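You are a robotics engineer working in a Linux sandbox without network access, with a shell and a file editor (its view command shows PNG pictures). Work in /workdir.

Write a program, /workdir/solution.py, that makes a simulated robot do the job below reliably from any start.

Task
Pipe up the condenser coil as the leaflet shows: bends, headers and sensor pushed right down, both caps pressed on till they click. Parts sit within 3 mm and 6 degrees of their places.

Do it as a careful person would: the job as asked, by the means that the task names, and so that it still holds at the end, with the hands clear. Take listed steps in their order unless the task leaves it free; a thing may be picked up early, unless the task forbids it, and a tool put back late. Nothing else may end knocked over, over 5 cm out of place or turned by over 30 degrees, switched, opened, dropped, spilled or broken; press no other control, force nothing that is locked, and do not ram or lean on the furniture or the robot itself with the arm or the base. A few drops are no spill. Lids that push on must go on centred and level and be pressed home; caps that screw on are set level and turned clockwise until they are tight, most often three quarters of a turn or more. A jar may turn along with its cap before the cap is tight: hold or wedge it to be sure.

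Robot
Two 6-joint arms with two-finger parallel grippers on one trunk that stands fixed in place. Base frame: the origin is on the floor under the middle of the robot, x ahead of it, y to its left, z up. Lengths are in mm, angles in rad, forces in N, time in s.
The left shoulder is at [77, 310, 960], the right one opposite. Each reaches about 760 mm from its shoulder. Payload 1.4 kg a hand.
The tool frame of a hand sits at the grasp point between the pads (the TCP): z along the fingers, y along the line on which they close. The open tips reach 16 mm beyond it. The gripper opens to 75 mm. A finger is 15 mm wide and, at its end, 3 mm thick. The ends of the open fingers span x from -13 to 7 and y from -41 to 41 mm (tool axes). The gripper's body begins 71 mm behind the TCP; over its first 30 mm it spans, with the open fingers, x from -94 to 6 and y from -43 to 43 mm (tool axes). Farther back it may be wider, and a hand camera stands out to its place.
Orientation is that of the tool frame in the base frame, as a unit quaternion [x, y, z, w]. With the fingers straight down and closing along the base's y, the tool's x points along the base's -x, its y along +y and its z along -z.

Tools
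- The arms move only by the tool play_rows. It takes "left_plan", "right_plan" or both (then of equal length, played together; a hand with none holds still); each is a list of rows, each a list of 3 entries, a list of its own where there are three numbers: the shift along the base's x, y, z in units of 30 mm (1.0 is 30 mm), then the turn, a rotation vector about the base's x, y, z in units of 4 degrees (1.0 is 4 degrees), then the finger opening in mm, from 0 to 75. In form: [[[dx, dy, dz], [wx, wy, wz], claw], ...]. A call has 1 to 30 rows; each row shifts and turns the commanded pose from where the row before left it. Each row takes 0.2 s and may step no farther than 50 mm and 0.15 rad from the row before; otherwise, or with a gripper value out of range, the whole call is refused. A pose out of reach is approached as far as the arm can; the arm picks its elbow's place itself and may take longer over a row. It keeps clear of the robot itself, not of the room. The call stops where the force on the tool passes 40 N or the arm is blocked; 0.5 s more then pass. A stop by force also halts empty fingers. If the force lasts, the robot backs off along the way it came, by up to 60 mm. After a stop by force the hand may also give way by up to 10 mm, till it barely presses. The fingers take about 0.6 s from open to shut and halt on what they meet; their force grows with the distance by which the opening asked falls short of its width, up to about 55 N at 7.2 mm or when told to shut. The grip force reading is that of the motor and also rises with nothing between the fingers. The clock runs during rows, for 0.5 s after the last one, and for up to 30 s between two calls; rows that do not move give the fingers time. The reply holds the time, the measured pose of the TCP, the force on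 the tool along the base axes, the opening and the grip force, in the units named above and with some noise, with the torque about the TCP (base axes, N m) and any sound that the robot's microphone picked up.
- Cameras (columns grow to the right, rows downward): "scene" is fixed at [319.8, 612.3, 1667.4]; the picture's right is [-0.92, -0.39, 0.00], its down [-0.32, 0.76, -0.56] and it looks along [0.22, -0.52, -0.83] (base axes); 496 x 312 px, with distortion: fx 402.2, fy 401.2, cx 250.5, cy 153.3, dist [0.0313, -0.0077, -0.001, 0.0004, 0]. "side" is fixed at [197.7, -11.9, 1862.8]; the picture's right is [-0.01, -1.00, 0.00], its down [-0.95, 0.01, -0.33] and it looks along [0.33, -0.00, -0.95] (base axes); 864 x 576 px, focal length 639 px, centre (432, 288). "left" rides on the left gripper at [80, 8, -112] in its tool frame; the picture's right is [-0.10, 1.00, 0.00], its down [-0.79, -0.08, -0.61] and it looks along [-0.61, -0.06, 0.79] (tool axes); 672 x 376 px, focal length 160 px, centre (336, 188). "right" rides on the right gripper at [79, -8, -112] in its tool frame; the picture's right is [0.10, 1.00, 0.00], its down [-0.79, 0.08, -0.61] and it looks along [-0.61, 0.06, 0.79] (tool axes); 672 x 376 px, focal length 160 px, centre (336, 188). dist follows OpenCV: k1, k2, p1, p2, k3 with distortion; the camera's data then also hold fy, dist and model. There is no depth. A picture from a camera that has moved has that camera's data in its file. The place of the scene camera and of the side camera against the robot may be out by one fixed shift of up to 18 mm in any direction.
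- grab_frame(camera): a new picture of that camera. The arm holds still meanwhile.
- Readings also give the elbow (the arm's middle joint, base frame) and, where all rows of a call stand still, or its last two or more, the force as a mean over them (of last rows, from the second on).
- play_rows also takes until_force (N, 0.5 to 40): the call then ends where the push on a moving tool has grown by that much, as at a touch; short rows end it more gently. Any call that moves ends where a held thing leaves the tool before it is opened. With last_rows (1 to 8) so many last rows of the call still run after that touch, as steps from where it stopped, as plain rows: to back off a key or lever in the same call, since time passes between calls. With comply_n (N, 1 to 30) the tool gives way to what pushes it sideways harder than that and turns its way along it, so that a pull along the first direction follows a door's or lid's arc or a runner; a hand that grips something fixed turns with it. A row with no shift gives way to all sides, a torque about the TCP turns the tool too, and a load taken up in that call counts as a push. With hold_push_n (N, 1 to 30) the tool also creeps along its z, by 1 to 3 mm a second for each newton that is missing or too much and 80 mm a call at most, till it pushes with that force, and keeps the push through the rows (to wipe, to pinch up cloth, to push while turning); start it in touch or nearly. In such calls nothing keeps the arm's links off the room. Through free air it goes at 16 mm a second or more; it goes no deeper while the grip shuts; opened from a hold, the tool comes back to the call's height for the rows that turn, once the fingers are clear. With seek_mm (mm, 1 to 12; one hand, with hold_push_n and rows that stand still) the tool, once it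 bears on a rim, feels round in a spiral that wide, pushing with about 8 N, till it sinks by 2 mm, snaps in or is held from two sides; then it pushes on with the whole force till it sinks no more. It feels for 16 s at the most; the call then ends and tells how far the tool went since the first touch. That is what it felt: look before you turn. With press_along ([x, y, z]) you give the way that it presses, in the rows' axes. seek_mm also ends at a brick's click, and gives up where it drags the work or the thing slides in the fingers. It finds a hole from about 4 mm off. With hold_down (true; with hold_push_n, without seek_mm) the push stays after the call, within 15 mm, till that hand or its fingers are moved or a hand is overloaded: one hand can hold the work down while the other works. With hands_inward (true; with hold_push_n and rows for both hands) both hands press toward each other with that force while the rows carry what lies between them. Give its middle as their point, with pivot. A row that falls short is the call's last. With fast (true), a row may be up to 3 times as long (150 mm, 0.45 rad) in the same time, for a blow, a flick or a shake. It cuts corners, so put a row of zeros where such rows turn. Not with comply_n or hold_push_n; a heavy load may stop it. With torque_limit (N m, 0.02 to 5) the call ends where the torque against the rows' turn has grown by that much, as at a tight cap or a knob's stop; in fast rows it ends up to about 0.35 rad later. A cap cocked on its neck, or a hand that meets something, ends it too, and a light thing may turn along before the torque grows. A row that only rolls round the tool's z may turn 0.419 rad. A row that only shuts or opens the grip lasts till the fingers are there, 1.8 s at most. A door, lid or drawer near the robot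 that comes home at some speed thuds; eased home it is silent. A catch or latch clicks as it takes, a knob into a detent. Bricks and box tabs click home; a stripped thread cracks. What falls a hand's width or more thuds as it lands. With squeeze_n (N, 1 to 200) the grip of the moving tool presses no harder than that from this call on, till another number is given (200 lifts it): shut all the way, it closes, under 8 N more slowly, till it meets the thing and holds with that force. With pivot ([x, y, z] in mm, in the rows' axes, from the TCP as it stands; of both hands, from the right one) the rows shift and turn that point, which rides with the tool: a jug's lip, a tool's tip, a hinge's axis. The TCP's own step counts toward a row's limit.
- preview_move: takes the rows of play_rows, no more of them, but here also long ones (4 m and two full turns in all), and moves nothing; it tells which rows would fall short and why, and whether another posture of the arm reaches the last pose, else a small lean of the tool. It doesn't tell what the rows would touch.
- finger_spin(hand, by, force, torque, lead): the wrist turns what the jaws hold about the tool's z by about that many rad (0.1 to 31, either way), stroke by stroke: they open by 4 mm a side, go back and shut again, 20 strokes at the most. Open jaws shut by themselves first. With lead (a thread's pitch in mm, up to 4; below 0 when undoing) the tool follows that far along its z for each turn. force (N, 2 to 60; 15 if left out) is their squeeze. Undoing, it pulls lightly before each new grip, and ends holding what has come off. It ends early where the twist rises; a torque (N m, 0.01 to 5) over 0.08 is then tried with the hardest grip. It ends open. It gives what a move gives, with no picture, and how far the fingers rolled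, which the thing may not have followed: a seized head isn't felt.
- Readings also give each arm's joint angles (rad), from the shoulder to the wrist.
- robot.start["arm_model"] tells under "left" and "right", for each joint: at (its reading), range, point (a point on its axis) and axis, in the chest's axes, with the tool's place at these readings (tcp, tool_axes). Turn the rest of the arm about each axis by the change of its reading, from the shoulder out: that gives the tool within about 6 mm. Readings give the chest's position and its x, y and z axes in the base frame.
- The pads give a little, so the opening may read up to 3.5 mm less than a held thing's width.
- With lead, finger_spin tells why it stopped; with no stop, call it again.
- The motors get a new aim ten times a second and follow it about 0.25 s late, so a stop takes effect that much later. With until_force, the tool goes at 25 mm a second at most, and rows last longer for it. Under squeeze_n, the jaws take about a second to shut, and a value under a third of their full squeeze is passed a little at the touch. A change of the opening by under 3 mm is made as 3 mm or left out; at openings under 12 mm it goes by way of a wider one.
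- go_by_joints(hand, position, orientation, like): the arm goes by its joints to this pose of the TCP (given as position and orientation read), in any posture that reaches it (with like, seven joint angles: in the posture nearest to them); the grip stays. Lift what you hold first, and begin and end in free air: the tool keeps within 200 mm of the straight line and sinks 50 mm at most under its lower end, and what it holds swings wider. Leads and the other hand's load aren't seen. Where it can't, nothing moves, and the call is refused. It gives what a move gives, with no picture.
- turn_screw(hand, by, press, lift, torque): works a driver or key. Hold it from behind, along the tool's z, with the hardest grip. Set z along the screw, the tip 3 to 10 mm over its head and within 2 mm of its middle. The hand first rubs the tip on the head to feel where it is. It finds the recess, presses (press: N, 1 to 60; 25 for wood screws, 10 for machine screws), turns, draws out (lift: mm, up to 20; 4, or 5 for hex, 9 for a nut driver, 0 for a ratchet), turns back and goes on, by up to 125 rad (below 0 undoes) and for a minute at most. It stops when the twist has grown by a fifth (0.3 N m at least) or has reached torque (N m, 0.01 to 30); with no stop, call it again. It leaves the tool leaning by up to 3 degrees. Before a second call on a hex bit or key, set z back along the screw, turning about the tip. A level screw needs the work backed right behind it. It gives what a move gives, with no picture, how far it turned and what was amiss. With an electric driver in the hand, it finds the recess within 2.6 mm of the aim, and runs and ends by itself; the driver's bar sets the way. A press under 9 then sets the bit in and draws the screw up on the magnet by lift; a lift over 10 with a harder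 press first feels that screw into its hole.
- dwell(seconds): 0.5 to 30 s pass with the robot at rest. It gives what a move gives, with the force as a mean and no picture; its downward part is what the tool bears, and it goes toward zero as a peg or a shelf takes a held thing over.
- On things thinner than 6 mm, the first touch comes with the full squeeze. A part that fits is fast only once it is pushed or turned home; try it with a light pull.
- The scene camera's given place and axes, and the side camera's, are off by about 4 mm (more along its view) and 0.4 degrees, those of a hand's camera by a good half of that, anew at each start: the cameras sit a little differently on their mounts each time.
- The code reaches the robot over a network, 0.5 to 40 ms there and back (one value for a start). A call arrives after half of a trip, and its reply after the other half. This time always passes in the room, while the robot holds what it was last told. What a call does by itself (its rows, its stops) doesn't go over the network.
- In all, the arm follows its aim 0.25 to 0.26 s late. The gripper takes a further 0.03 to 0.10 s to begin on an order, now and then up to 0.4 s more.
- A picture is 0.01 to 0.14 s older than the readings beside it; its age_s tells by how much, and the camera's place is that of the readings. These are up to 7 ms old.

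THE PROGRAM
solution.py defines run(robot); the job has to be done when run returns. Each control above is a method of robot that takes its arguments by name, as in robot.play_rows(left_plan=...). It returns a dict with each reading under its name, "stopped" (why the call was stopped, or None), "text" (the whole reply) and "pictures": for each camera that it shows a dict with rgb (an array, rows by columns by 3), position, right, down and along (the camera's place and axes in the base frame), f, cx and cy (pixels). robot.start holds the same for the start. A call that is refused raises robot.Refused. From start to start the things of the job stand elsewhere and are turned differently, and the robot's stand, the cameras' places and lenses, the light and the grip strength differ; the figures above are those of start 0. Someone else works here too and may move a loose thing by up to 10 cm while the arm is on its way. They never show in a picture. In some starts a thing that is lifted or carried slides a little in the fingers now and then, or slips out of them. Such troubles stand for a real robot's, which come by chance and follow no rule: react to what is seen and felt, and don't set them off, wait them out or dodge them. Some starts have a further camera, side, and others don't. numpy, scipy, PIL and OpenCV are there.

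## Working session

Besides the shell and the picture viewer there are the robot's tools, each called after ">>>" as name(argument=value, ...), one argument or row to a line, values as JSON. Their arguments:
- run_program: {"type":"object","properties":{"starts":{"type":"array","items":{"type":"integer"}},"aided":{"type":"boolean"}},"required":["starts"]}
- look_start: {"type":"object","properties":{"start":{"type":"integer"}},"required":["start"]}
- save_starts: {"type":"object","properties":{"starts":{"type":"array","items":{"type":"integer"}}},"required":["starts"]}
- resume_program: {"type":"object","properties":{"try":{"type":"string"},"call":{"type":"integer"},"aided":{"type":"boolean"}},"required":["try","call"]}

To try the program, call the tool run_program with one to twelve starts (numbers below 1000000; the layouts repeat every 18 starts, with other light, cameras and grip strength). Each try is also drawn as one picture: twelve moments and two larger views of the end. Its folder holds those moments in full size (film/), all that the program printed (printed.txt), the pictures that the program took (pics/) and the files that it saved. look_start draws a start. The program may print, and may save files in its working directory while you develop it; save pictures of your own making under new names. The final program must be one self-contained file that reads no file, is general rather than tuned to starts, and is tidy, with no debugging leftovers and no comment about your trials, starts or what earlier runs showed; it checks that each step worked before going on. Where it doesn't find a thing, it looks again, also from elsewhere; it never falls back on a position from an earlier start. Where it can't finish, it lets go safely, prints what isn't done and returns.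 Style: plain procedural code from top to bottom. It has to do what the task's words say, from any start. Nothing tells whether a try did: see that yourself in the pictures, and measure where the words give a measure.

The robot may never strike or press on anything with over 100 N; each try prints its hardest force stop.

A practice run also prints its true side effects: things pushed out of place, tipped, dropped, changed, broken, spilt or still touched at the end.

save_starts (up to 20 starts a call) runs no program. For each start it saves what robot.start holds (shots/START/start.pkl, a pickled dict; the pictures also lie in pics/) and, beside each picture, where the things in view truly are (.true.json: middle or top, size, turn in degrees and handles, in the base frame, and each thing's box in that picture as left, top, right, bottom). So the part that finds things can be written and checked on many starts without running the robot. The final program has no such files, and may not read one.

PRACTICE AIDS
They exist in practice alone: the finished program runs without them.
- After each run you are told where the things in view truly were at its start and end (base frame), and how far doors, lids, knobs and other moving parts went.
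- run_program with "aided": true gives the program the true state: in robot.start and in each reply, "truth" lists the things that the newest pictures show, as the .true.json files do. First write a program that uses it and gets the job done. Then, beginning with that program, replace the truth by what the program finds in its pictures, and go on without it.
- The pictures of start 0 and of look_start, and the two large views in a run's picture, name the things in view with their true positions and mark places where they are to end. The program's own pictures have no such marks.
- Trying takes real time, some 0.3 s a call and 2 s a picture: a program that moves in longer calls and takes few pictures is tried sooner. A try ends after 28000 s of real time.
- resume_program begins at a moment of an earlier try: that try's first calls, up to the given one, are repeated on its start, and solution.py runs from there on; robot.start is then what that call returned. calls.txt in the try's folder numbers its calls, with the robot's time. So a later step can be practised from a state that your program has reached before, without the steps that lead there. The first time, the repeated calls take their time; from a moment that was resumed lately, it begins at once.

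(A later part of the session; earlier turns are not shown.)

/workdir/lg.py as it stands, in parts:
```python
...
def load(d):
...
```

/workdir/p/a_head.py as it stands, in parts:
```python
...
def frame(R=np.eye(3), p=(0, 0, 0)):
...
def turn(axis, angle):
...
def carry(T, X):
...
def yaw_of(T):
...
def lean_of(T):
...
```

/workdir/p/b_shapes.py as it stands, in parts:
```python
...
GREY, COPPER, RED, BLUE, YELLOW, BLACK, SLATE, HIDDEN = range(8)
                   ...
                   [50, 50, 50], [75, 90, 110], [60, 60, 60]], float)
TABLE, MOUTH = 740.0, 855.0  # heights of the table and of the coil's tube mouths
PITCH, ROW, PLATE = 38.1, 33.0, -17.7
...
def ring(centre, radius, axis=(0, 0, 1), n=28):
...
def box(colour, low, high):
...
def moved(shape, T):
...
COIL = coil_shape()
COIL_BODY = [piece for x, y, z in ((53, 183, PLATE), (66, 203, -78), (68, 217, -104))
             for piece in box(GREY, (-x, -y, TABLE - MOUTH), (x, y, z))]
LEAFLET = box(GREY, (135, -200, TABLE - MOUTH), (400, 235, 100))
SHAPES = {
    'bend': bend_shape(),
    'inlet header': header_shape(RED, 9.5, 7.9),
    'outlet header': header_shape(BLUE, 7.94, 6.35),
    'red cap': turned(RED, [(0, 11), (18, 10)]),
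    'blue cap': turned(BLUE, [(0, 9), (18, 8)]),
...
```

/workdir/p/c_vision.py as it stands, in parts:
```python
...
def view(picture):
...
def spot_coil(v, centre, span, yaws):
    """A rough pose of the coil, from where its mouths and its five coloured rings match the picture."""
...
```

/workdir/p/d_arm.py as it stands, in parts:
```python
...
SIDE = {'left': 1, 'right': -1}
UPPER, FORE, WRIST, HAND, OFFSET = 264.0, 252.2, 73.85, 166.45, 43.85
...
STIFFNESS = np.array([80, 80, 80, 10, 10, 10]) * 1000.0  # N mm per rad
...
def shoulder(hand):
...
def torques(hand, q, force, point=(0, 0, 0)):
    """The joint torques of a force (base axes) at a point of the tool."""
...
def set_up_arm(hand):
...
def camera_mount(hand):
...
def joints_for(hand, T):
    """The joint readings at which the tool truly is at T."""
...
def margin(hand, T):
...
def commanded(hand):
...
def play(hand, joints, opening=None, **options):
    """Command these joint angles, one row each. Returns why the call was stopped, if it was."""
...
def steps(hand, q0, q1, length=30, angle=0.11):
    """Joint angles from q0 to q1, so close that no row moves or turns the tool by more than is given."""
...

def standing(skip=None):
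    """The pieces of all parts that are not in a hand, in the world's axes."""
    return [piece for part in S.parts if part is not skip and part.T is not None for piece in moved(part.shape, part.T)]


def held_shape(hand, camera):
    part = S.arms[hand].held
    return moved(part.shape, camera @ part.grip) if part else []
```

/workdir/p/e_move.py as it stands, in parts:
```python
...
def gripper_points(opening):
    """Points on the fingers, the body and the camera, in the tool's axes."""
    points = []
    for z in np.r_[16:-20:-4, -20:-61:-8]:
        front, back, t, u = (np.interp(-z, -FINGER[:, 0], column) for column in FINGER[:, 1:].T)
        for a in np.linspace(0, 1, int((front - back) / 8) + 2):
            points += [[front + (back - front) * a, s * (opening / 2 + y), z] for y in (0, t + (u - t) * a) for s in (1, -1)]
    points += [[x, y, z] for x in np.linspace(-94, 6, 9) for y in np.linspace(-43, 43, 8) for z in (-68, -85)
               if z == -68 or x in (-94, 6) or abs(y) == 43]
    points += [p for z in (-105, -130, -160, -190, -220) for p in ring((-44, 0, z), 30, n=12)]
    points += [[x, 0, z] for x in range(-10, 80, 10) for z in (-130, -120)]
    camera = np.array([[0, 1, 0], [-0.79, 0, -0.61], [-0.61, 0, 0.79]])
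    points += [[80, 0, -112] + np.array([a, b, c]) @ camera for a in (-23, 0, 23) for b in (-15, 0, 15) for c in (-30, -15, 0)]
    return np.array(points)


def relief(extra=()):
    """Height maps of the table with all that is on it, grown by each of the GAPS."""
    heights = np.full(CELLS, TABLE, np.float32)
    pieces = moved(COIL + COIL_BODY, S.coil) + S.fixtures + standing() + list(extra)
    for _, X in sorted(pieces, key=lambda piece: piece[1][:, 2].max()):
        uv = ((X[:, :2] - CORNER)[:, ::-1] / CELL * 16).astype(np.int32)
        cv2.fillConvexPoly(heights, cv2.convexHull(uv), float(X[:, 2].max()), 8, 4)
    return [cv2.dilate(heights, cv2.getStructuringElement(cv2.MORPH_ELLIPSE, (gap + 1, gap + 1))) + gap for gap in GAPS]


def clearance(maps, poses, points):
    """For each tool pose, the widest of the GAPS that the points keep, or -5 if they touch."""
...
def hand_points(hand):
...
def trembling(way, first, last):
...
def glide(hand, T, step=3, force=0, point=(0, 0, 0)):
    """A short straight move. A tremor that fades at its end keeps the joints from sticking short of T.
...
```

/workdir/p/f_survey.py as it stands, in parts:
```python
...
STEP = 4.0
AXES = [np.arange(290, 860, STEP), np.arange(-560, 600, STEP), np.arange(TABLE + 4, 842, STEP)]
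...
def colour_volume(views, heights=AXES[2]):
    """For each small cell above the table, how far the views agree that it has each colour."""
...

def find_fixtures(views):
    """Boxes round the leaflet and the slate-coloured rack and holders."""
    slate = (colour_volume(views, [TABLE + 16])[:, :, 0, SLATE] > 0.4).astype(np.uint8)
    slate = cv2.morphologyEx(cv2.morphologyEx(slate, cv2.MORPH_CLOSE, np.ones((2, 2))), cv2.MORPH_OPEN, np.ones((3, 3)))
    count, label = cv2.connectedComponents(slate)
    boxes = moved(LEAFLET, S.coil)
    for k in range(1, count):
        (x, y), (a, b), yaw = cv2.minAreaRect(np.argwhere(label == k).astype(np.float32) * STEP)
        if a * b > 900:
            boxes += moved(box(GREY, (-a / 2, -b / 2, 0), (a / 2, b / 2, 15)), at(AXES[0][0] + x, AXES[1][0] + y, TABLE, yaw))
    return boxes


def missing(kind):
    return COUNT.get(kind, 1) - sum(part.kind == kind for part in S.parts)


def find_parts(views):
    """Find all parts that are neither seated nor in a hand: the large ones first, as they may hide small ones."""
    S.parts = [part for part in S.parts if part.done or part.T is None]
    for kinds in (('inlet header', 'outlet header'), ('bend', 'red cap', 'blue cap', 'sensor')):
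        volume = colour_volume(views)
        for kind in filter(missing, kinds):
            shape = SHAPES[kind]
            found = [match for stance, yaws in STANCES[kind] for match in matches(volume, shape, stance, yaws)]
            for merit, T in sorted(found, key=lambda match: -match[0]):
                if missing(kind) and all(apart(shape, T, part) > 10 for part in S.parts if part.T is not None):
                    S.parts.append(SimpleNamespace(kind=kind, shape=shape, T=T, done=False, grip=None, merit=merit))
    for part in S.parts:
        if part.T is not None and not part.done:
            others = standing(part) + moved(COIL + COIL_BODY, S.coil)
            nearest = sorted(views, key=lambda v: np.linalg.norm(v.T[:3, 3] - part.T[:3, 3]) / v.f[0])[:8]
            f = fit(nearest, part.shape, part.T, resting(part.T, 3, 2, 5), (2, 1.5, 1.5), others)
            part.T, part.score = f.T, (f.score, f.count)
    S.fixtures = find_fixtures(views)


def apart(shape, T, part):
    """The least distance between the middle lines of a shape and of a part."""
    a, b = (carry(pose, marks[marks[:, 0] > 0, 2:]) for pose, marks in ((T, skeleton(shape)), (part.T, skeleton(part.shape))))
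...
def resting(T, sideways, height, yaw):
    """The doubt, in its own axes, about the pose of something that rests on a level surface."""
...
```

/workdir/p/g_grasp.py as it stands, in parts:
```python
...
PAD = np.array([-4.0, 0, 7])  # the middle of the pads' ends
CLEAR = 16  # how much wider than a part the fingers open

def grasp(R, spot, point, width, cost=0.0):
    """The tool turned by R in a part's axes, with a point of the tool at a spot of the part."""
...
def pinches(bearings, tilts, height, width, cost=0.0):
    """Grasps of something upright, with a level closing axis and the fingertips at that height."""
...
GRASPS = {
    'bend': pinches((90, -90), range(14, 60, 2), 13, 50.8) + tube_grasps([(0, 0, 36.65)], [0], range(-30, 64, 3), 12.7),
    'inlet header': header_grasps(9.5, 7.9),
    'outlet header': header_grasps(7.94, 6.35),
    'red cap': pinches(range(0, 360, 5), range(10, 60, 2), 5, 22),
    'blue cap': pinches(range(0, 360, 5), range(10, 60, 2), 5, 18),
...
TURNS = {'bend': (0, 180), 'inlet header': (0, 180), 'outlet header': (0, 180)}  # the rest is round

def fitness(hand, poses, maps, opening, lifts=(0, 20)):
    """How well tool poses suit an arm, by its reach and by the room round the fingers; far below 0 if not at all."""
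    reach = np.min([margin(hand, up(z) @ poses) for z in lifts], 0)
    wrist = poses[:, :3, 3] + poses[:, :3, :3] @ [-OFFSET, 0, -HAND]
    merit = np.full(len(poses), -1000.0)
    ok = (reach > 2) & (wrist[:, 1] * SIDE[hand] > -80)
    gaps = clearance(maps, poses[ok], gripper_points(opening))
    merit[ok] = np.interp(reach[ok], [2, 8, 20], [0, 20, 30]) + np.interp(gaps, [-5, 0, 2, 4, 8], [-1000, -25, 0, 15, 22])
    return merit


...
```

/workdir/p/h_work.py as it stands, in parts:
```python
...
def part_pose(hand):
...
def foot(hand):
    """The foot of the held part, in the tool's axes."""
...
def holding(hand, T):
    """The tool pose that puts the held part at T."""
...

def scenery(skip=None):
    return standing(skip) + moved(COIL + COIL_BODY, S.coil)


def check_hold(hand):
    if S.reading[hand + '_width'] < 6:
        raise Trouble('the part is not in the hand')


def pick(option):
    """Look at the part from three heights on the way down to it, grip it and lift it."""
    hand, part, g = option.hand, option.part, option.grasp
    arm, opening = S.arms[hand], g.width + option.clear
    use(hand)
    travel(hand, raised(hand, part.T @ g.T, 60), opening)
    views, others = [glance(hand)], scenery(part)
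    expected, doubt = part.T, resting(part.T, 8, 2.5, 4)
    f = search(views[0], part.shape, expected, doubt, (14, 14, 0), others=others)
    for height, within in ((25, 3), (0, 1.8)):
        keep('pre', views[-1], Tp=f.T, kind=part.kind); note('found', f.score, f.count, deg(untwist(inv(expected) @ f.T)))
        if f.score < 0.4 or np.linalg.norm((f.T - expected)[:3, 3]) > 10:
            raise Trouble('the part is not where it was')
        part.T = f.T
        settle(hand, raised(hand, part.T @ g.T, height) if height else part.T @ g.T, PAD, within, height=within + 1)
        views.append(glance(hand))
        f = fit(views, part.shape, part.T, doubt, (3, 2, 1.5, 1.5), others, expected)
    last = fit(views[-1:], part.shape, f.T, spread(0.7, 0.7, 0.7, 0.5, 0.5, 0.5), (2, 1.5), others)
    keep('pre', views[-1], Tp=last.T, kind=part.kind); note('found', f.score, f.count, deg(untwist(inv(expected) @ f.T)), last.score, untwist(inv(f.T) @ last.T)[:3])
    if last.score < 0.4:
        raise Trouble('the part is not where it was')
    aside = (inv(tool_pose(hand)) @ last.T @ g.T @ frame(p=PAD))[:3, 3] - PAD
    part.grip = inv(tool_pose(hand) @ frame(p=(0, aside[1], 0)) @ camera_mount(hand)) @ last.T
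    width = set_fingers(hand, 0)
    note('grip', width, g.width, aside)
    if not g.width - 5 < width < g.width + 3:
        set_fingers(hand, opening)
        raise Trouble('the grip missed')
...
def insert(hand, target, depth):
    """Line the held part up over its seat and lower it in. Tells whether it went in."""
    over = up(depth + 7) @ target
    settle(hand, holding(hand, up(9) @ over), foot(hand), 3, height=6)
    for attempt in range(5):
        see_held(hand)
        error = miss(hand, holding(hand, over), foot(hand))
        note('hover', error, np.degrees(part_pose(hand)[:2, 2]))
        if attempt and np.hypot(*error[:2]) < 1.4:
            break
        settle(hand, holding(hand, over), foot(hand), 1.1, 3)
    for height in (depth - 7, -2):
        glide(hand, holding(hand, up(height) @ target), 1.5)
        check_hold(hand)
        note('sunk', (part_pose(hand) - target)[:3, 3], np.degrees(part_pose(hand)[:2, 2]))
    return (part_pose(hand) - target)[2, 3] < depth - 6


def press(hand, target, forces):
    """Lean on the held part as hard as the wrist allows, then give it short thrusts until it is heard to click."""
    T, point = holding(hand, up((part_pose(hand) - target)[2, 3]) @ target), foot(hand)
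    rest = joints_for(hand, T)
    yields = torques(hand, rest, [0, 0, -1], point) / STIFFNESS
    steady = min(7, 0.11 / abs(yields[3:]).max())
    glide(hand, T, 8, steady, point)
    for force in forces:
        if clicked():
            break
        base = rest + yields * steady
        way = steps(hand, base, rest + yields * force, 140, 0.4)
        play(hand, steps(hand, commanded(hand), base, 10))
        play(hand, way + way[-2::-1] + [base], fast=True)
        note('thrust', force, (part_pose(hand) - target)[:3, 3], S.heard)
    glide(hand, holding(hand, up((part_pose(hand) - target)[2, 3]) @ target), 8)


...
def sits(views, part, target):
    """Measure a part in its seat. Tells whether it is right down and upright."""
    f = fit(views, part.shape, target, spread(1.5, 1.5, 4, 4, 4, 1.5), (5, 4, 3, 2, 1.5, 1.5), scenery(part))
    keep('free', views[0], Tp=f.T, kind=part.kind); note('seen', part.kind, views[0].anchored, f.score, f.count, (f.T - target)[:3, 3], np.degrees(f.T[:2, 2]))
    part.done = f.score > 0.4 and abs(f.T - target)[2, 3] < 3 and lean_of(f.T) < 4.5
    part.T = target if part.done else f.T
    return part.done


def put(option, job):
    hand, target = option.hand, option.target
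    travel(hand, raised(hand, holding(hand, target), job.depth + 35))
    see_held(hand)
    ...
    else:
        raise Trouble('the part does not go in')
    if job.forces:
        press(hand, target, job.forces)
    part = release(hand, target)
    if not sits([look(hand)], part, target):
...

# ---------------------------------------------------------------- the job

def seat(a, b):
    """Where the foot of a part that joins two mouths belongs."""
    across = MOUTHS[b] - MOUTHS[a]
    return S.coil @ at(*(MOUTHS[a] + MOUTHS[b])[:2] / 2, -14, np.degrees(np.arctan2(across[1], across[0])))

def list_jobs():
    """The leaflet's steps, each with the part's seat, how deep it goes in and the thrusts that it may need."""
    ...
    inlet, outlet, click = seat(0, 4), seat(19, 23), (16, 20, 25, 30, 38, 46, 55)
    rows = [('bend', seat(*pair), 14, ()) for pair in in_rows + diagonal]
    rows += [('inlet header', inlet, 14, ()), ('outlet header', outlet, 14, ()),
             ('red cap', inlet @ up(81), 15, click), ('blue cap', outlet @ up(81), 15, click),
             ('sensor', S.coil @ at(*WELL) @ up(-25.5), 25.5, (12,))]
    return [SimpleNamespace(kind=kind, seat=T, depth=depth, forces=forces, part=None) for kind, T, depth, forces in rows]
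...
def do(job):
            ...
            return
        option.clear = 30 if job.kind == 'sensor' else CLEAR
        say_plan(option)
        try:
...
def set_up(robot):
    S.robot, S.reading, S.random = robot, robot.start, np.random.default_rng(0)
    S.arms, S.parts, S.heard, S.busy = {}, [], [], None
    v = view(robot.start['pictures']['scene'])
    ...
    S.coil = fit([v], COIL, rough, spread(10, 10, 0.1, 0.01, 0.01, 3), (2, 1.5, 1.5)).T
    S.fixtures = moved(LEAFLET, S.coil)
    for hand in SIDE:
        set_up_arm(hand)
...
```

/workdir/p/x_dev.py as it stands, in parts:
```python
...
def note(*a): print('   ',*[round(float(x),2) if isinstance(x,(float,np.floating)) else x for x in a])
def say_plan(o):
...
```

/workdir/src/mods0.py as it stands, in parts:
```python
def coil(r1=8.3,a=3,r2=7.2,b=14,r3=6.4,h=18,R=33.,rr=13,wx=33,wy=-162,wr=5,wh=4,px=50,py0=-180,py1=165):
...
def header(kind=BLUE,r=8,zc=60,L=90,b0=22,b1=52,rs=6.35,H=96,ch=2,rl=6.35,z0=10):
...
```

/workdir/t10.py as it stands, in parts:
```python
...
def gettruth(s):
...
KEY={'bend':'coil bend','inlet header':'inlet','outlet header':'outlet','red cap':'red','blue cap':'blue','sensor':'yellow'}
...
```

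```bash
cd /workdir; grep "TRUTH sensor" runs/018_start2/printed.txt; python3 - <<'EOF'
s=open('p/b_shapes.py').read()
s=s.replace("TABLE, MOUTH = 740.0, 855.0  # heights of the table and of the coil's tube mouths","TABLE, MOUTH, BLOCK = 740.0, 853.5, 755.0  # heights of the table, the coil's tube mouths and the holders")
s=s.replace("((53, 183, PLATE), (66, 203, -78), (68, 217, -104))","((53, 183, PLATE), (66, 203, -77), (68, 217, -103))")
open('p/b_shapes.py','w').write(s)

s=open('p/e_move.py').read()
s=s.replace("np.array([a, b, c]) @ camera for a in (-23, 0, 23) for b in (-15, 0, 15) for c in (-30, -15, 0)]",
 "np.array([a, b, c]) @ camera for a in np.linspace(-24, 24, 7) for b in (-16, -8, 0, 8, 16)\n               for c in (-32, -24, -16, -8, 0) if b == -16 or c == 0]")
s=s.replace('''def relief(extra=()):''','''def relief(skip=(), extra=()):''')
s=s.replace("S.fixtures + standing() + list(extra)","moved(LEAFLET, S.coil) + S.fixtures + standing(skip) + list(extra)")
s=s.replace("pieces = moved(COIL + COIL_BODY, S.coil) + moved(LEAFLET, S.coil) + S.fixtures + standing(skip) + list(extra)","pieces = scenery(skip) + moved(LEAFLET, S.coil) + list(extra)")
open('p/e_move.py','w').write(s)

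s=open('p/d_arm.py').read()
old=s[s.index('def standing'):s.index('def held_shape')]
s=s.replace(old,'''def standing(skip=()):
    """The pieces of all parts that are not in a hand, in the world's axes."""
    parts = [part for part in S.parts if part.T is not None and not any(part is other for other in skip)]
    return [piece for part in parts for piece in moved(part.shape, part.T)]


def scenery(skip=()):
    return standing(skip) + moved(COIL + COIL_BODY, S.coil) + S.fixtures


''')
open('p/d_arm.py','w').write(s)

s=open('p/f_survey.py').read()
old=s[s.index('def find_fixtures'):s.index('def missing')]
s=s.replace(old,'''def find_fixtures(views):
    """The slate-coloured rack and holders, as rows of small boxes."""
    slate = (colour_volume(views, [BLOCK])[:, :, 0, SLATE] > 0.4).astype(np.uint8)
    slate = cv2.morphologyEx(cv2.morphologyEx(slate, cv2.MORPH_CLOSE, np.ones((3, 3))), cv2.MORPH_OPEN, np.ones((3, 3)))
    count, label = cv2.connectedComponents(slate)
    boxes = []
    for k in range(1, count):
        (x, y), size, yaw = cv2.minAreaRect(np.argwhere(label == k).astype(np.float32) * STEP)
        if size[0] * size[1] > 900:
            xs, ys = (np.linspace(-side / 2, side / 2, int(side / 22) + 2) for side in size)
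            tiles = [box(SLATE, (a, b, TABLE), (c, d, BLOCK))[0] for a, c in zip(xs, xs[1:]) for b, d in zip(ys, ys[1:])]
            boxes += moved(tiles, at(AXES[0][0] + x, AXES[1][0] + y, 0, yaw))
    return boxes


''')
s=s.replace('''    for part in S.parts:
        if part.T is not None and not part.done:
            others = standing(part) + moved(COIL + COIL_BODY, S.coil)
''','''    S.fixtures = find_fixtures(views)
    for part in S.parts:
        if part.T is not None and not part.done:
            others = scenery([part])
''')
s=s.replace('''(f.score, f.count)
    S.fixtures = find_fixtures(views)
''','''(f.score, f.count)
''')
s=s.replace("if part.done or part.T is None]","if part.T is None or part.T[2, 3] > TABLE + 80]")
s=s.replace("neither seated nor in a hand","neither on the coil nor in a hand")
open('p/f_survey.py','w').write(s)

s=open('p/g_grasp.py').read()
s=s[:s.index('def fitness')]+'''def reach_merit(hand, poses, lifts=(0, 20)):
    """How well tool poses suit an arm; far below 0 if not at all."""
    reach = np.min([margin(hand, up(z) @ poses) for z in lifts], 0)
    wrist = poses[:, :3, 3] + poses[:, :3, :3] @ [-OFFSET, 0, -HAND]
    return np.where((reach > 2) & (wrist[:, 1] * SIDE[hand] > -80), np.interp(reach, [2, 8, 20], [0, 20, 30]), NEVER)


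def fitness(hand, poses, maps, points):
    """The same, together with the room that these points of the hand have."""
    merit = reach_merit(hand, poses)
    ok = merit > NEVER
    merit[ok] += np.interp(clearance(maps, poses[ok], points), [-5, 0, 2, 4, 8], [NEVER, -25, 0, 15, 22])
    return merit


def opening_for(kind, width):
    return width + (30 if kind == 'sensor' else CLEAR)


def plan(parts, seat, whim=0, wish=None):
    """The best part, hand and grasp for a seat, and the way round in which the part is to sit there.

    whim varies the choice, and wish gives each hand a further merit for each grasp.
    """
    kind, options = parts[0].kind, []
    grasps = GRASPS[kind]
    poses, widths, costs = (np.array([getattr(g, name) for g in grasps]) for name in ('T', 'width', 'cost'))
    before, after = relief(), relief(parts if len(parts) == 1 else (), moved(parts[0].shape, seat))

    def rate(hand, T, maps, merit):
        merit = merit.copy()
        for width in set(widths):
            some = (merit > NEVER / 2) & (widths == width)
            merit[some] += fitness(hand, T @ poses[some], maps, gripper_points(opening_for(kind, width)))
        return merit

    for hand in SIDE:
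        liking = S.random.normal(0, whim, len(grasps)) - costs + (wish[hand] if wish else 0)
        for part in parts:
            in_view = clearance(before, part.T @ poses, SIGHT) >= 0
            taking = rate(hand, part.T, before, liking + 15 * in_view + 10 * (part.T[2, 3] < TABLE + 3))
            for angle in TURNS.get(kind, range(0, 360, 15)):
                target = seat @ at(0, 0, 0, angle)
                merit = rate(hand, target, after, taking)
                best = merit.argmax()
                options.append(SimpleNamespace(merit=merit[best], part=part, hand=hand, grasp=grasps[best], target=target))
    best = max(options, key=lambda option: option.merit)
    return best if best.merit > NEVER / 2 else None


'''
s=s.replace("CLEAR = 16  #","SIGHT = np.linspace(PAD, [80, 0, -112], 26)[5:]  # the camera's line of sight to the pads\nNEVER = -1000.0\nCLEAR = 16  #")
open('p/g_grasp.py','w').write(s)

s=open('p/h_work.py').read()
old=s[s.index('def scenery'):s.index('def check_hold')]
s=s.replace(old,'')
s=s.replace("scenery(part)","scenery([part])")
s=s.replace("g.width + option.clear","opening_for(part.kind, g.width)")
s=s.replace("resting(part.T, 8, 2.5, 4)","resting(part.T, 8, 2, 1)")
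s=s.replace("if last.score < 0.4:","if f.score < 0.3 or (last.points > 40 and last.score < 0.2):")
s=s.replace("if f.score < 0.4 or np","if f.score < 0.35 or np")
s=s.replace('''    for height in (depth - 7, -2):
        glide(hand, holding(hand, up(height) @ target), 1.5)
        check_hold(hand)
        note('sunk', (part_pose(hand) - target)[:3, 3], np.degrees(part_pose(hand)[:2, 2]))
    return (part_pose(hand) - target)[2, 3] < depth - 6
''','''    for height in (depth - 7, max(depth - 16, -2)):
        glide(hand, holding(hand, up(height) @ target), 1.5)
        note('sunk', (part_pose(hand) - target)[:3, 3], np.degrees(part_pose(hand)[:2, 2]))
    if proud(hand, target) > depth - 6:
        wiggle(hand, target @ up(depth - 1))
        note('wiggled', (part_pose(hand) - target)[:3, 3], np.degrees(part_pose(hand)[:2, 2]))
    return proud(hand, target) < depth - 5


def proud(hand, target):
    """How high the held part is above its seat."""
    check_hold(hand)
    return (part_pose(hand) - target)[2, 3]


def wiggle(hand, T):
    """Press the held part lightly on a rim while circling and twisting it a little."""
    span = max(abs(X[:, 0]).max() for _, X in S.arms[hand].held.shape)
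    way = []
    for k in range(56):
        size = min(k / 14, 1, (55 - k) / 6)
        shift = at(3 * size * np.cos(k * 0.24), 3 * size * np.sin(k * 0.24), 0, min(140 / span, 6) * size * np.sin(k * 0.55))
        q = joints_for(hand, holding(hand, T @ shift))
        way.append(q + torques(hand, q, [0, 0, -3.5], foot(hand)) / STIFFNESS)
    play(hand, steps(hand, commanded(hand), way[0], 5) + trembling(way, 1.4, 1.4))
''')
s=s.replace("holding(hand, up((part_pose(hand) - target)[2, 3]) @ target)","holding(hand, up(proud(hand, target)) @ target)")
s=s.replace("part.done = f.score > 0.4 and abs(f.T - target)[2, 3] < 3 and lean_of(f.T) < 4.5","part.done = f.score > 0.4 and abs(f.T - target)[2, 3] < 2.5 and lean_of(f.T) < (4.5 if 'header' in part.kind else 9)")
s=s.replace('''    if job.forces:
        press(hand, target, job.forces)
''','''    press(hand, target, job.forces)
''')
s=s.replace('''    T, point = holding(hand, up(proud(hand, target)) @ target), foot(hand)
''','''    if proud(hand, target) > 4:
        glide(hand, holding(hand, up(-2) @ target), 1.5)
    if not forces:
        return
    T, point = holding(hand, up(proud(hand, target)) @ target), foot(hand)
''')
s=s.replace("/ 2, -14, np","/ 2, -12.5, np").replace("seat(*pair), 14,","seat(*pair), 12.5,").replace("inlet, 14, ()","inlet, 12.5, ()").replace("outlet, 14, ()","outlet, 12.5, ()").replace("up(-25.5), 25.5","up(-24), 24")
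s=s.replace("        option.clear = 30 if job.kind == 'sensor' else CLEAR\n","")
s=s.replace("    S.fixtures = moved(LEAFLET, S.coil)\n","").replace("S.arms, S.parts, S.heard, S.busy = {}, [], [], None","S.arms, S.parts, S.fixtures, S.heard, S.busy = {}, [], [], [], None")
a=s.index('# ---------------------------------------------------------------- the job')
open('p/h_work.py','w').write(s[:a])
open('p/k_job.py','w').write(s[a:])
EOF
cat > p/i_rake.py <<'EOF'
# ---------------------------------------------------------------- fetching a cap that is out of reach

STROKE, BEHIND = 24, 25  # how far one stroke draws the cap, and how far behind the cap's middle the leg comes down


def near_hand(part):
    return 'left' if part.T[1, 3] > 0 else 'right'


def bearing_of(hand, T):
    return np.degrees(np.arctan2(*(T[:3, 3] - shoulder(hand))[1::-1]))


def within_reach(cap, T, maps, enough):
    """Whether a cap at T can be taken with some reach and room to spare."""
    hand = near_hand(cap)
    poses = at(*T[:3, 3], bearing_of(hand, T)) @ np.array([g.T for g in pinches(range(-45, 46, 15), range(26, 58, 4), 5, 0)])
    return fitness(hand, poses, maps, gripper_points(22 + CLEAR)).max() >= enough


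def rake_poses(spot, bearing):
    """Header poses that dip one leg to the table at a spot, with the rest of the header nearer to the robot."""
    dipped = frame(turn('y', np.radians(15))) @ at(-2 * PITCH, 0, 0)
    return np.array([at(*spot[:2], TABLE + 5, bearing + yaw) @ dipped @ at(0, 0, 0, flip)
                     for yaw in range(-50, 51, 10) for flip in (0, 180)])


def rake_wish(header, cap):
    """For each hand, how well each grasp of the header suits raking the cap with it."""
    hand, grasps = near_hand(cap), np.array([g.T for g in GRASPS[header.kind]])
    bearing = bearing_of(hand, cap.T)
    spot = carry(at(*cap.T[:3, 3], bearing), (BEHIND, 0, 0))
    merit = np.max([reach_merit(hand, T @ grasps, (0, 30)) for T in rake_poses(spot, bearing)], 0)
    in_view = abs(carry_all(grasps, SIGHT[-1])[:, 1]) > 50
    by_stub = carry_all(grasps, PAD)[:, 2] > 70
    return {side: np.where(by_stub & (side == hand), merit + 25 * in_view, NEVER) for side in SIDE}


def carry_all(poses, point):
    return poses[:, :3, :3] @ point + poses[:, :3, 3]


def plan_stroke(hand, cap):
    """The header's first pose, relative to the cap's place, and the pull that takes the cap towards a handy spot."""
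    maps, with_cap, points, options = relief([cap]), relief(), hand_points(hand), []
    bearing, rim = bearing_of(hand, cap.T), np.vstack([ring((0, 0, 10), r, n=12) for r in (5, 11)])
    for angle in range(-75, 76, 15):
        way = turn('z', np.radians(bearing + angle))[:, 0]
        for length in range(10, 130, 6):
            goal = frame(p=cap.T[:3, 3] - way * length)
            room = clearance(maps, goal[None], rim)[0]
            if room < 2:
                break
            if within_reach(cap, goal, relief_with(maps), 46):
                pull = -way * (min(length, STROKE) + BEHIND - 16)
                starts = rake_poses(cap.T[:3, 3] + way * BEHIND, bearing)
                merit = np.min([fitness(hand, frame(p=pull * t) @ holding(hand, starts), maps, points) for t in (0, 0.5, 1)], 0)
                merit -= 0.1 * abs(np.arange(len(starts)) // 2 - 5) * 10
                start = frame(p=-cap.T[:3, 3] * [1, 1, 0]) @ starts[merit.argmax()]
                options.append((merit.max() - 0.3 * length + room, start, pull))
                break
    best = max(options, key=lambda option: option[0], default=(NEVER,))
    return best[1:] if best[0] > NEVER / 2 else None


def relief_with(maps):
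    return maps


EOF
cat > t15.py <<'EOF'
from t10 import *
def scene(s,skip_bends=True):
    st=pickle.load(open(f'shots/{s}/start.pkl','rb'))
    S.robot=SimpleNamespace(start=st); S.reading=st; S.random=np.random.default_rng(0)
    S.arms, S.parts, S.fixtures, S.heard, S.busy = {}, [], [], [], None
    v = view(st['pictures']['scene'])
    S.coil = spot_coil(v, np.array([640, 25, MOUTH]), (150, 225, 0), range(-12, 13, 4))
    for h in SIDE: set_up_arm(h)
    for t in gettruth(s):
        for kind,key in KEY.items():
            if key in t['name']:
                T=at(*t['centre'][:2],t['foot_top_z'][0],t['yaw'])
                if 'header' in kind: S.fixtures+=moved(box(SLATE,(-102,-22,-5),(102,22,10)),T)
                S.parts.append(SimpleNamespace(kind=kind,shape=SHAPES[kind],T=T,done=False,grip=None))
    S.fixtures+=moved(box(SLATE,(-25,-25,TABLE),(25,25,BLOCK)),at(S.coil[0,3]-35,S.coil[1,3]-345,0))
    jobs=list_jobs()
    if skip_bends:
        for p,j in zip([p for p in S.parts if p.kind=='bend'],jobs): p.T=j.seat; p.done=True
    return jobs
if __name__=='__main__':
  for s in range(18):
    jobs=scene(s)
    for j,c in ((10,'red cap'),(11,'blue cap')):
        job=jobs[j]; h=[p for p in S.parts if p.kind==job.kind][0]; cap=[p for p in S.parts if p.kind==c][0]
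        if within_reach(cap,cap.T,relief([h,cap]),38): h.T=job.seat; continue
        t=time.time(); o=plan([h],job.seat,0,rake_wish(h,cap))
        if not o: print(s,c,'NO PLAN'); continue
        print(s,c,cap.T[:2,3],end=' '); say_plan(o)
        arm=S.arms[o.hand]; h.grip=inv(camera_mount(o.hand))@inv(o.grasp.T); arm.held=h; h.T=None; arm.opening=0; S.reading[o.hand+'_width']=15
        for k in range(6):
            if within_reach(cap,cap.T,relief([cap]),42): break
            r=plan_stroke(o.hand,cap)
            if r is None: print('   no stroke'); break
            st,pull=r; P=frame(p=cap.T[:3,3]*[1,1,0])@st
            print('     yaw',round(yaw_of(P)),'pull',pull[:2],'margin',margin(o.hand,holding(o.hand,np.array([P,up(35)@P]))),'gap',clearance(relief([cap]),holding(o.hand,P)[None],hand_points(o.hand)),'cam',carry(o.grasp.T,SIGHT[-1]))
            cap.T=frame(p=pull*(1-(BEHIND-16)/np.linalg.norm(pull)))@cap.T
        print('     %.0fs'%(time.time()-t)); arm.held=None; h.T=job.seat
EOF
python3 t15.py
```

```text
   hover TRUTH sensor [678.0, -164.0, 890.0] 95.0 0 [863.0, 917.0]
   down TRUTH sensor [684.0, -167.0, 868.0] 94.0 1 [841.0, 895.0]
   pushed TRUTH sensor [684.0, -167.0, 862.0] 95.0 1 [835.0, 889.0]
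   free TRUTH sensor [685.0, -167.0, 862.0] 95.0 0 [835.0, 889.0]
0 blue cap [ 776. -257.] PLAN 0s outlet header right 157 [ 655. -204.  745.] tilt 68 cant 0 12.7 margin [37. 58.]
   no stroke
     1s
3 blue cap [ 765. -412.] PLAN 0s outlet header right 157 [ 683. -265.  745.] tilt 68 cant 0 12.7 margin [46. 58.]
   no stroke
     2s
4 blue cap [ 757. -277.] PLAN 0s outlet header right 161 [ 656. -160.  745.] tilt 64 cant 0 12.7 margin [28. 63.]
   no stroke
     2s
5 red cap [782. 357.] PLAN 0s inlet header left 145 [611. 305. 745.] tilt 68 cant 0 15.8 margin [22. 68.]
   no stroke
     1s
5 blue cap [ 770. -311.] PLAN 0s outlet header right 160 [ 614. -259.  745.] tilt 68 cant 0 12.7 margin [23. 68.]
   no stroke
     1s
6 red cap NO PLAN
7 red cap [780. 398.] PLAN 0s inlet header left 143 [599. 346. 745.] tilt 68 cant 0 15.8 margin [46. 26.]
   no stroke
     1s
7 blue cap [ 741. -276.] PLAN 0s outlet header right 136 [ 742. -208.  745.] tilt 64 cant 0 12.7 margin [40. 36.]
   no stroke
     1s
11 blue cap [ 718. -301.] PLAN 0s outlet header right 163 [ 579. -152.  745.] tilt 56 cant 0 12.7 margin [33. 46.]
   no stroke
     1s
12 blue cap [ 787. -323.] PLAN 0s outlet header right 146 [ 637. -224.  745.] tilt 68 cant 0 12.7 margin [32. 25.]
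   no stroke
     1s
13 blue cap [ 725. -440.] PLAN 0s outlet header right 162 [ 656. -303.  745.] tilt 60 cant 0 12.7 margin [36. 33.]
   no stroke
     1s
14 red cap NO PLAN
14 blue cap [ 786. -268.] PLAN 0s outlet header right 145 [ 679. -170.  745.] tilt 68 cant 0 12.7 margin [35. 55.]
   no stroke
     2s
```

```bash
cd /workdir; sed -i 's/relief_with(maps), 46)/maps, 42)/' p/i_rake.py; sed -i 's/cap\]),38)/cap]),35)/; s/relief(\[cap\]),42)/relief([cap]),37)/' t15.py; python3 t15.py; cat > t16.py <<'EOF'
from t15 import *
for s in (6,14):
    jobs=scene(s); job=jobs[10]; h=[p for p in S.parts if p.kind==job.kind][0]; cap=[p for p in S.parts if p.kind=='red cap'][0]
    G=np.array([g.T for g in GRASPS[h.kind]]); w=rake_wish(h,cap)['left']>-500
    a=fitness('left',h.T@G,relief(),gripper_points(32))>-500
    b=np.max([fitness('left',job.seat@at(0,0,0,k)@G,relief([h],moved(h.shape,job.seat)),gripper_points(32)) for k in (0,180)],0)>-500
    print(s,S.coil[:2,3],w.sum(),a.sum(),b.sum(),(a&b).sum(),(w&a).sum(),(w&b).sum())
    for nm,m in (('w',w),('a',a),('b',b)):
        M=m[:60*13].reshape(60,13).T
        print(nm); print('\n'.join(''.join('.#'[int(x)] for x in r) for r in M[4:]))
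EOF
python3 t16.py
```

```text
0 blue cap [ 776. -257.] PLAN 0s outlet header right 157 [ 655. -204.  745.] tilt 68 cant 0 12.7 margin [37. 58.]
     yaw 33 pull [-31.31 -10.44] margin [21.18 15.85] gap [2.] cam [-119.35   86.71   51.56]
     yaw 13 pull [-30.31   6.49] margin [24.6  18.84] gap [2.] cam [-119.35   86.71   51.56]
     1s
3 blue cap [ 765. -412.] PLAN 0s outlet header right 157 [ 683. -265.  745.] tilt 68 cant 0 12.7 margin [46. 58.]
     yaw 21 pull [-25.64  20.78] margin [25.57 20.41] gap [2.] cam [-109.63   98.71   51.56]
     yaw 12 pull [-14.97  11.71] margin [36.37 30.88] gap [2.] cam [-109.63   98.71   51.56]
     1s
4 blue cap [ 757. -277.] PLAN 0s outlet header right 161 [ 656. -160.  745.] tilt 64 cant 0 12.7 margin [28. 63.]
     yaw 22 pull [-27.34  14.61] margin [23.19 16.85] gap [2.] cam [-120.38   87.46   61.9 ]
     1s
5 red cap [782. 357.] PLAN 0s inlet header left 145 [611. 305. 745.] tilt 68 cant 0 15.8 margin [22. 68.]
     yaw -45 pull [-29.79  14.2 ] margin [17.27 12.87] gap [2.] cam [ -86.71 -119.35   51.56]
     yaw -25 pull [-28.21  12.86] margin [22.39 17.55] gap [2.] cam [ -86.71 -119.35   51.56]
     2s
5 blue cap [ 770. -311.] PLAN 0s outlet header right 160 [ 614. -259.  745.] tilt 68 cant 0 12.7 margin [23. 68.]
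     yaw 49 pull [-33.     0.51] margin [27.18 22.99] gap [2.] cam [-73.76 127.76  51.56]
     yaw 29 pull [-25.     0.39] margin [28.89 24.16] gap [2.] cam [-73.76 127.76  51.56]
     1s
6 red cap NO PLAN
7 red cap [780. 398.] PLAN 0s inlet header left 143 [599. 346. 745.] tilt 68 cant 0 15.8 margin [46. 26.]
     yaw 58 pull [-26.27  19.97] margin [18.52 14.13] gap [2.] cam [-86.71 119.35  51.56]
     yaw 49 pull [-30.83  11.76] margin [29.07 24.46] gap [2.] cam [-86.71 119.35  51.56]
     yaw 30 pull [-12.24  14.53] margin [31.64 26.41] gap [2.] cam [-86.71 119.35  51.56]
     2s
7 blue cap [ 741. -276.] PLAN 0s outlet header right 136 [ 742. -208.  745.] tilt 64 cant 0 12.7 margin [40. 36.]
     yaw 2 pull [-13.25  21.2 ] margin [48.63 41.38] gap [2.] cam [-145.55   30.94   61.9 ]
     1s
12 blue cap [ 787. -323.] PLAN 0s outlet header right 146 [ 637. -224.  745.] tilt 68 cant 0 12.7 margin [32. 25.]
     yaw -52 pull [-29.09 -15.59] margin [13.47  9.41] gap [2.] cam [ -73.76 -127.76   51.56]
     yaw -43 pull [-31.42  10.08] margin [23.71 19.34] gap [2.] cam [ -73.76 -127.76   51.56]
     1s
14 red cap NO PLAN
14 blue cap [ 786. -268.] PLAN 0s outlet header right 145 [ 679. -170.  745.] tilt 68 cant 0 12.7 margin [35. 55.]
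     yaw 33 pull [-22.28 -24.34] margin [18.26 12.77] gap [2.] cam [-127.76   73.76   51.56]
     yaw 21 pull [-32.04   7.9 ] margin [26.81 21.17] gap [2.] cam [-127.76   73.76   51.56]
     yaw 2 pull [-13.82  13.04] margin [30.5  24.34] gap [2.] cam [-127.76   73.76   51.56]
     1s
6 [664.   1.] 140 115 94 0 24 56
w
............................................................
............................................................
............................................................
............................................................
............................................................
............................................................
.....#######.......#######.........#######.......#######....
##############...###########################...#############
###############.#############################.##############
a
............................................................
............................................................
............................................................
............................................................
####......................................................##
######..................................................####
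######.................................................#####
######................................................######
####..................................................######
b
............................................................
............................................................
............................................................
............................................................
............#.............................#.................
........########......................########..............
.......###########...................###########............
......#############.................#############...........
.....##############................##############...........
14 [652. 100.] 0 256 182 15 0 0
w
............................................................
............................................................
............................................................
............................................................
............................................................
............................................................
............................................................
............................................................
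............................................................
a
#####...................................................####
#######...............................................######
########.............................................#######
#######.............................................########
########...........................................#########
########...........................................#########
#######...........................................##########
#######...........................................##########
#######...........................................##########
b
............................................................
............................................................
............###...........................###...............
.........#########.....................#########............
.......#############.................#############..........
......###############...............###############.........
......###############...............###############.........
.....#################.............#################........
....###################...........###################.......
```

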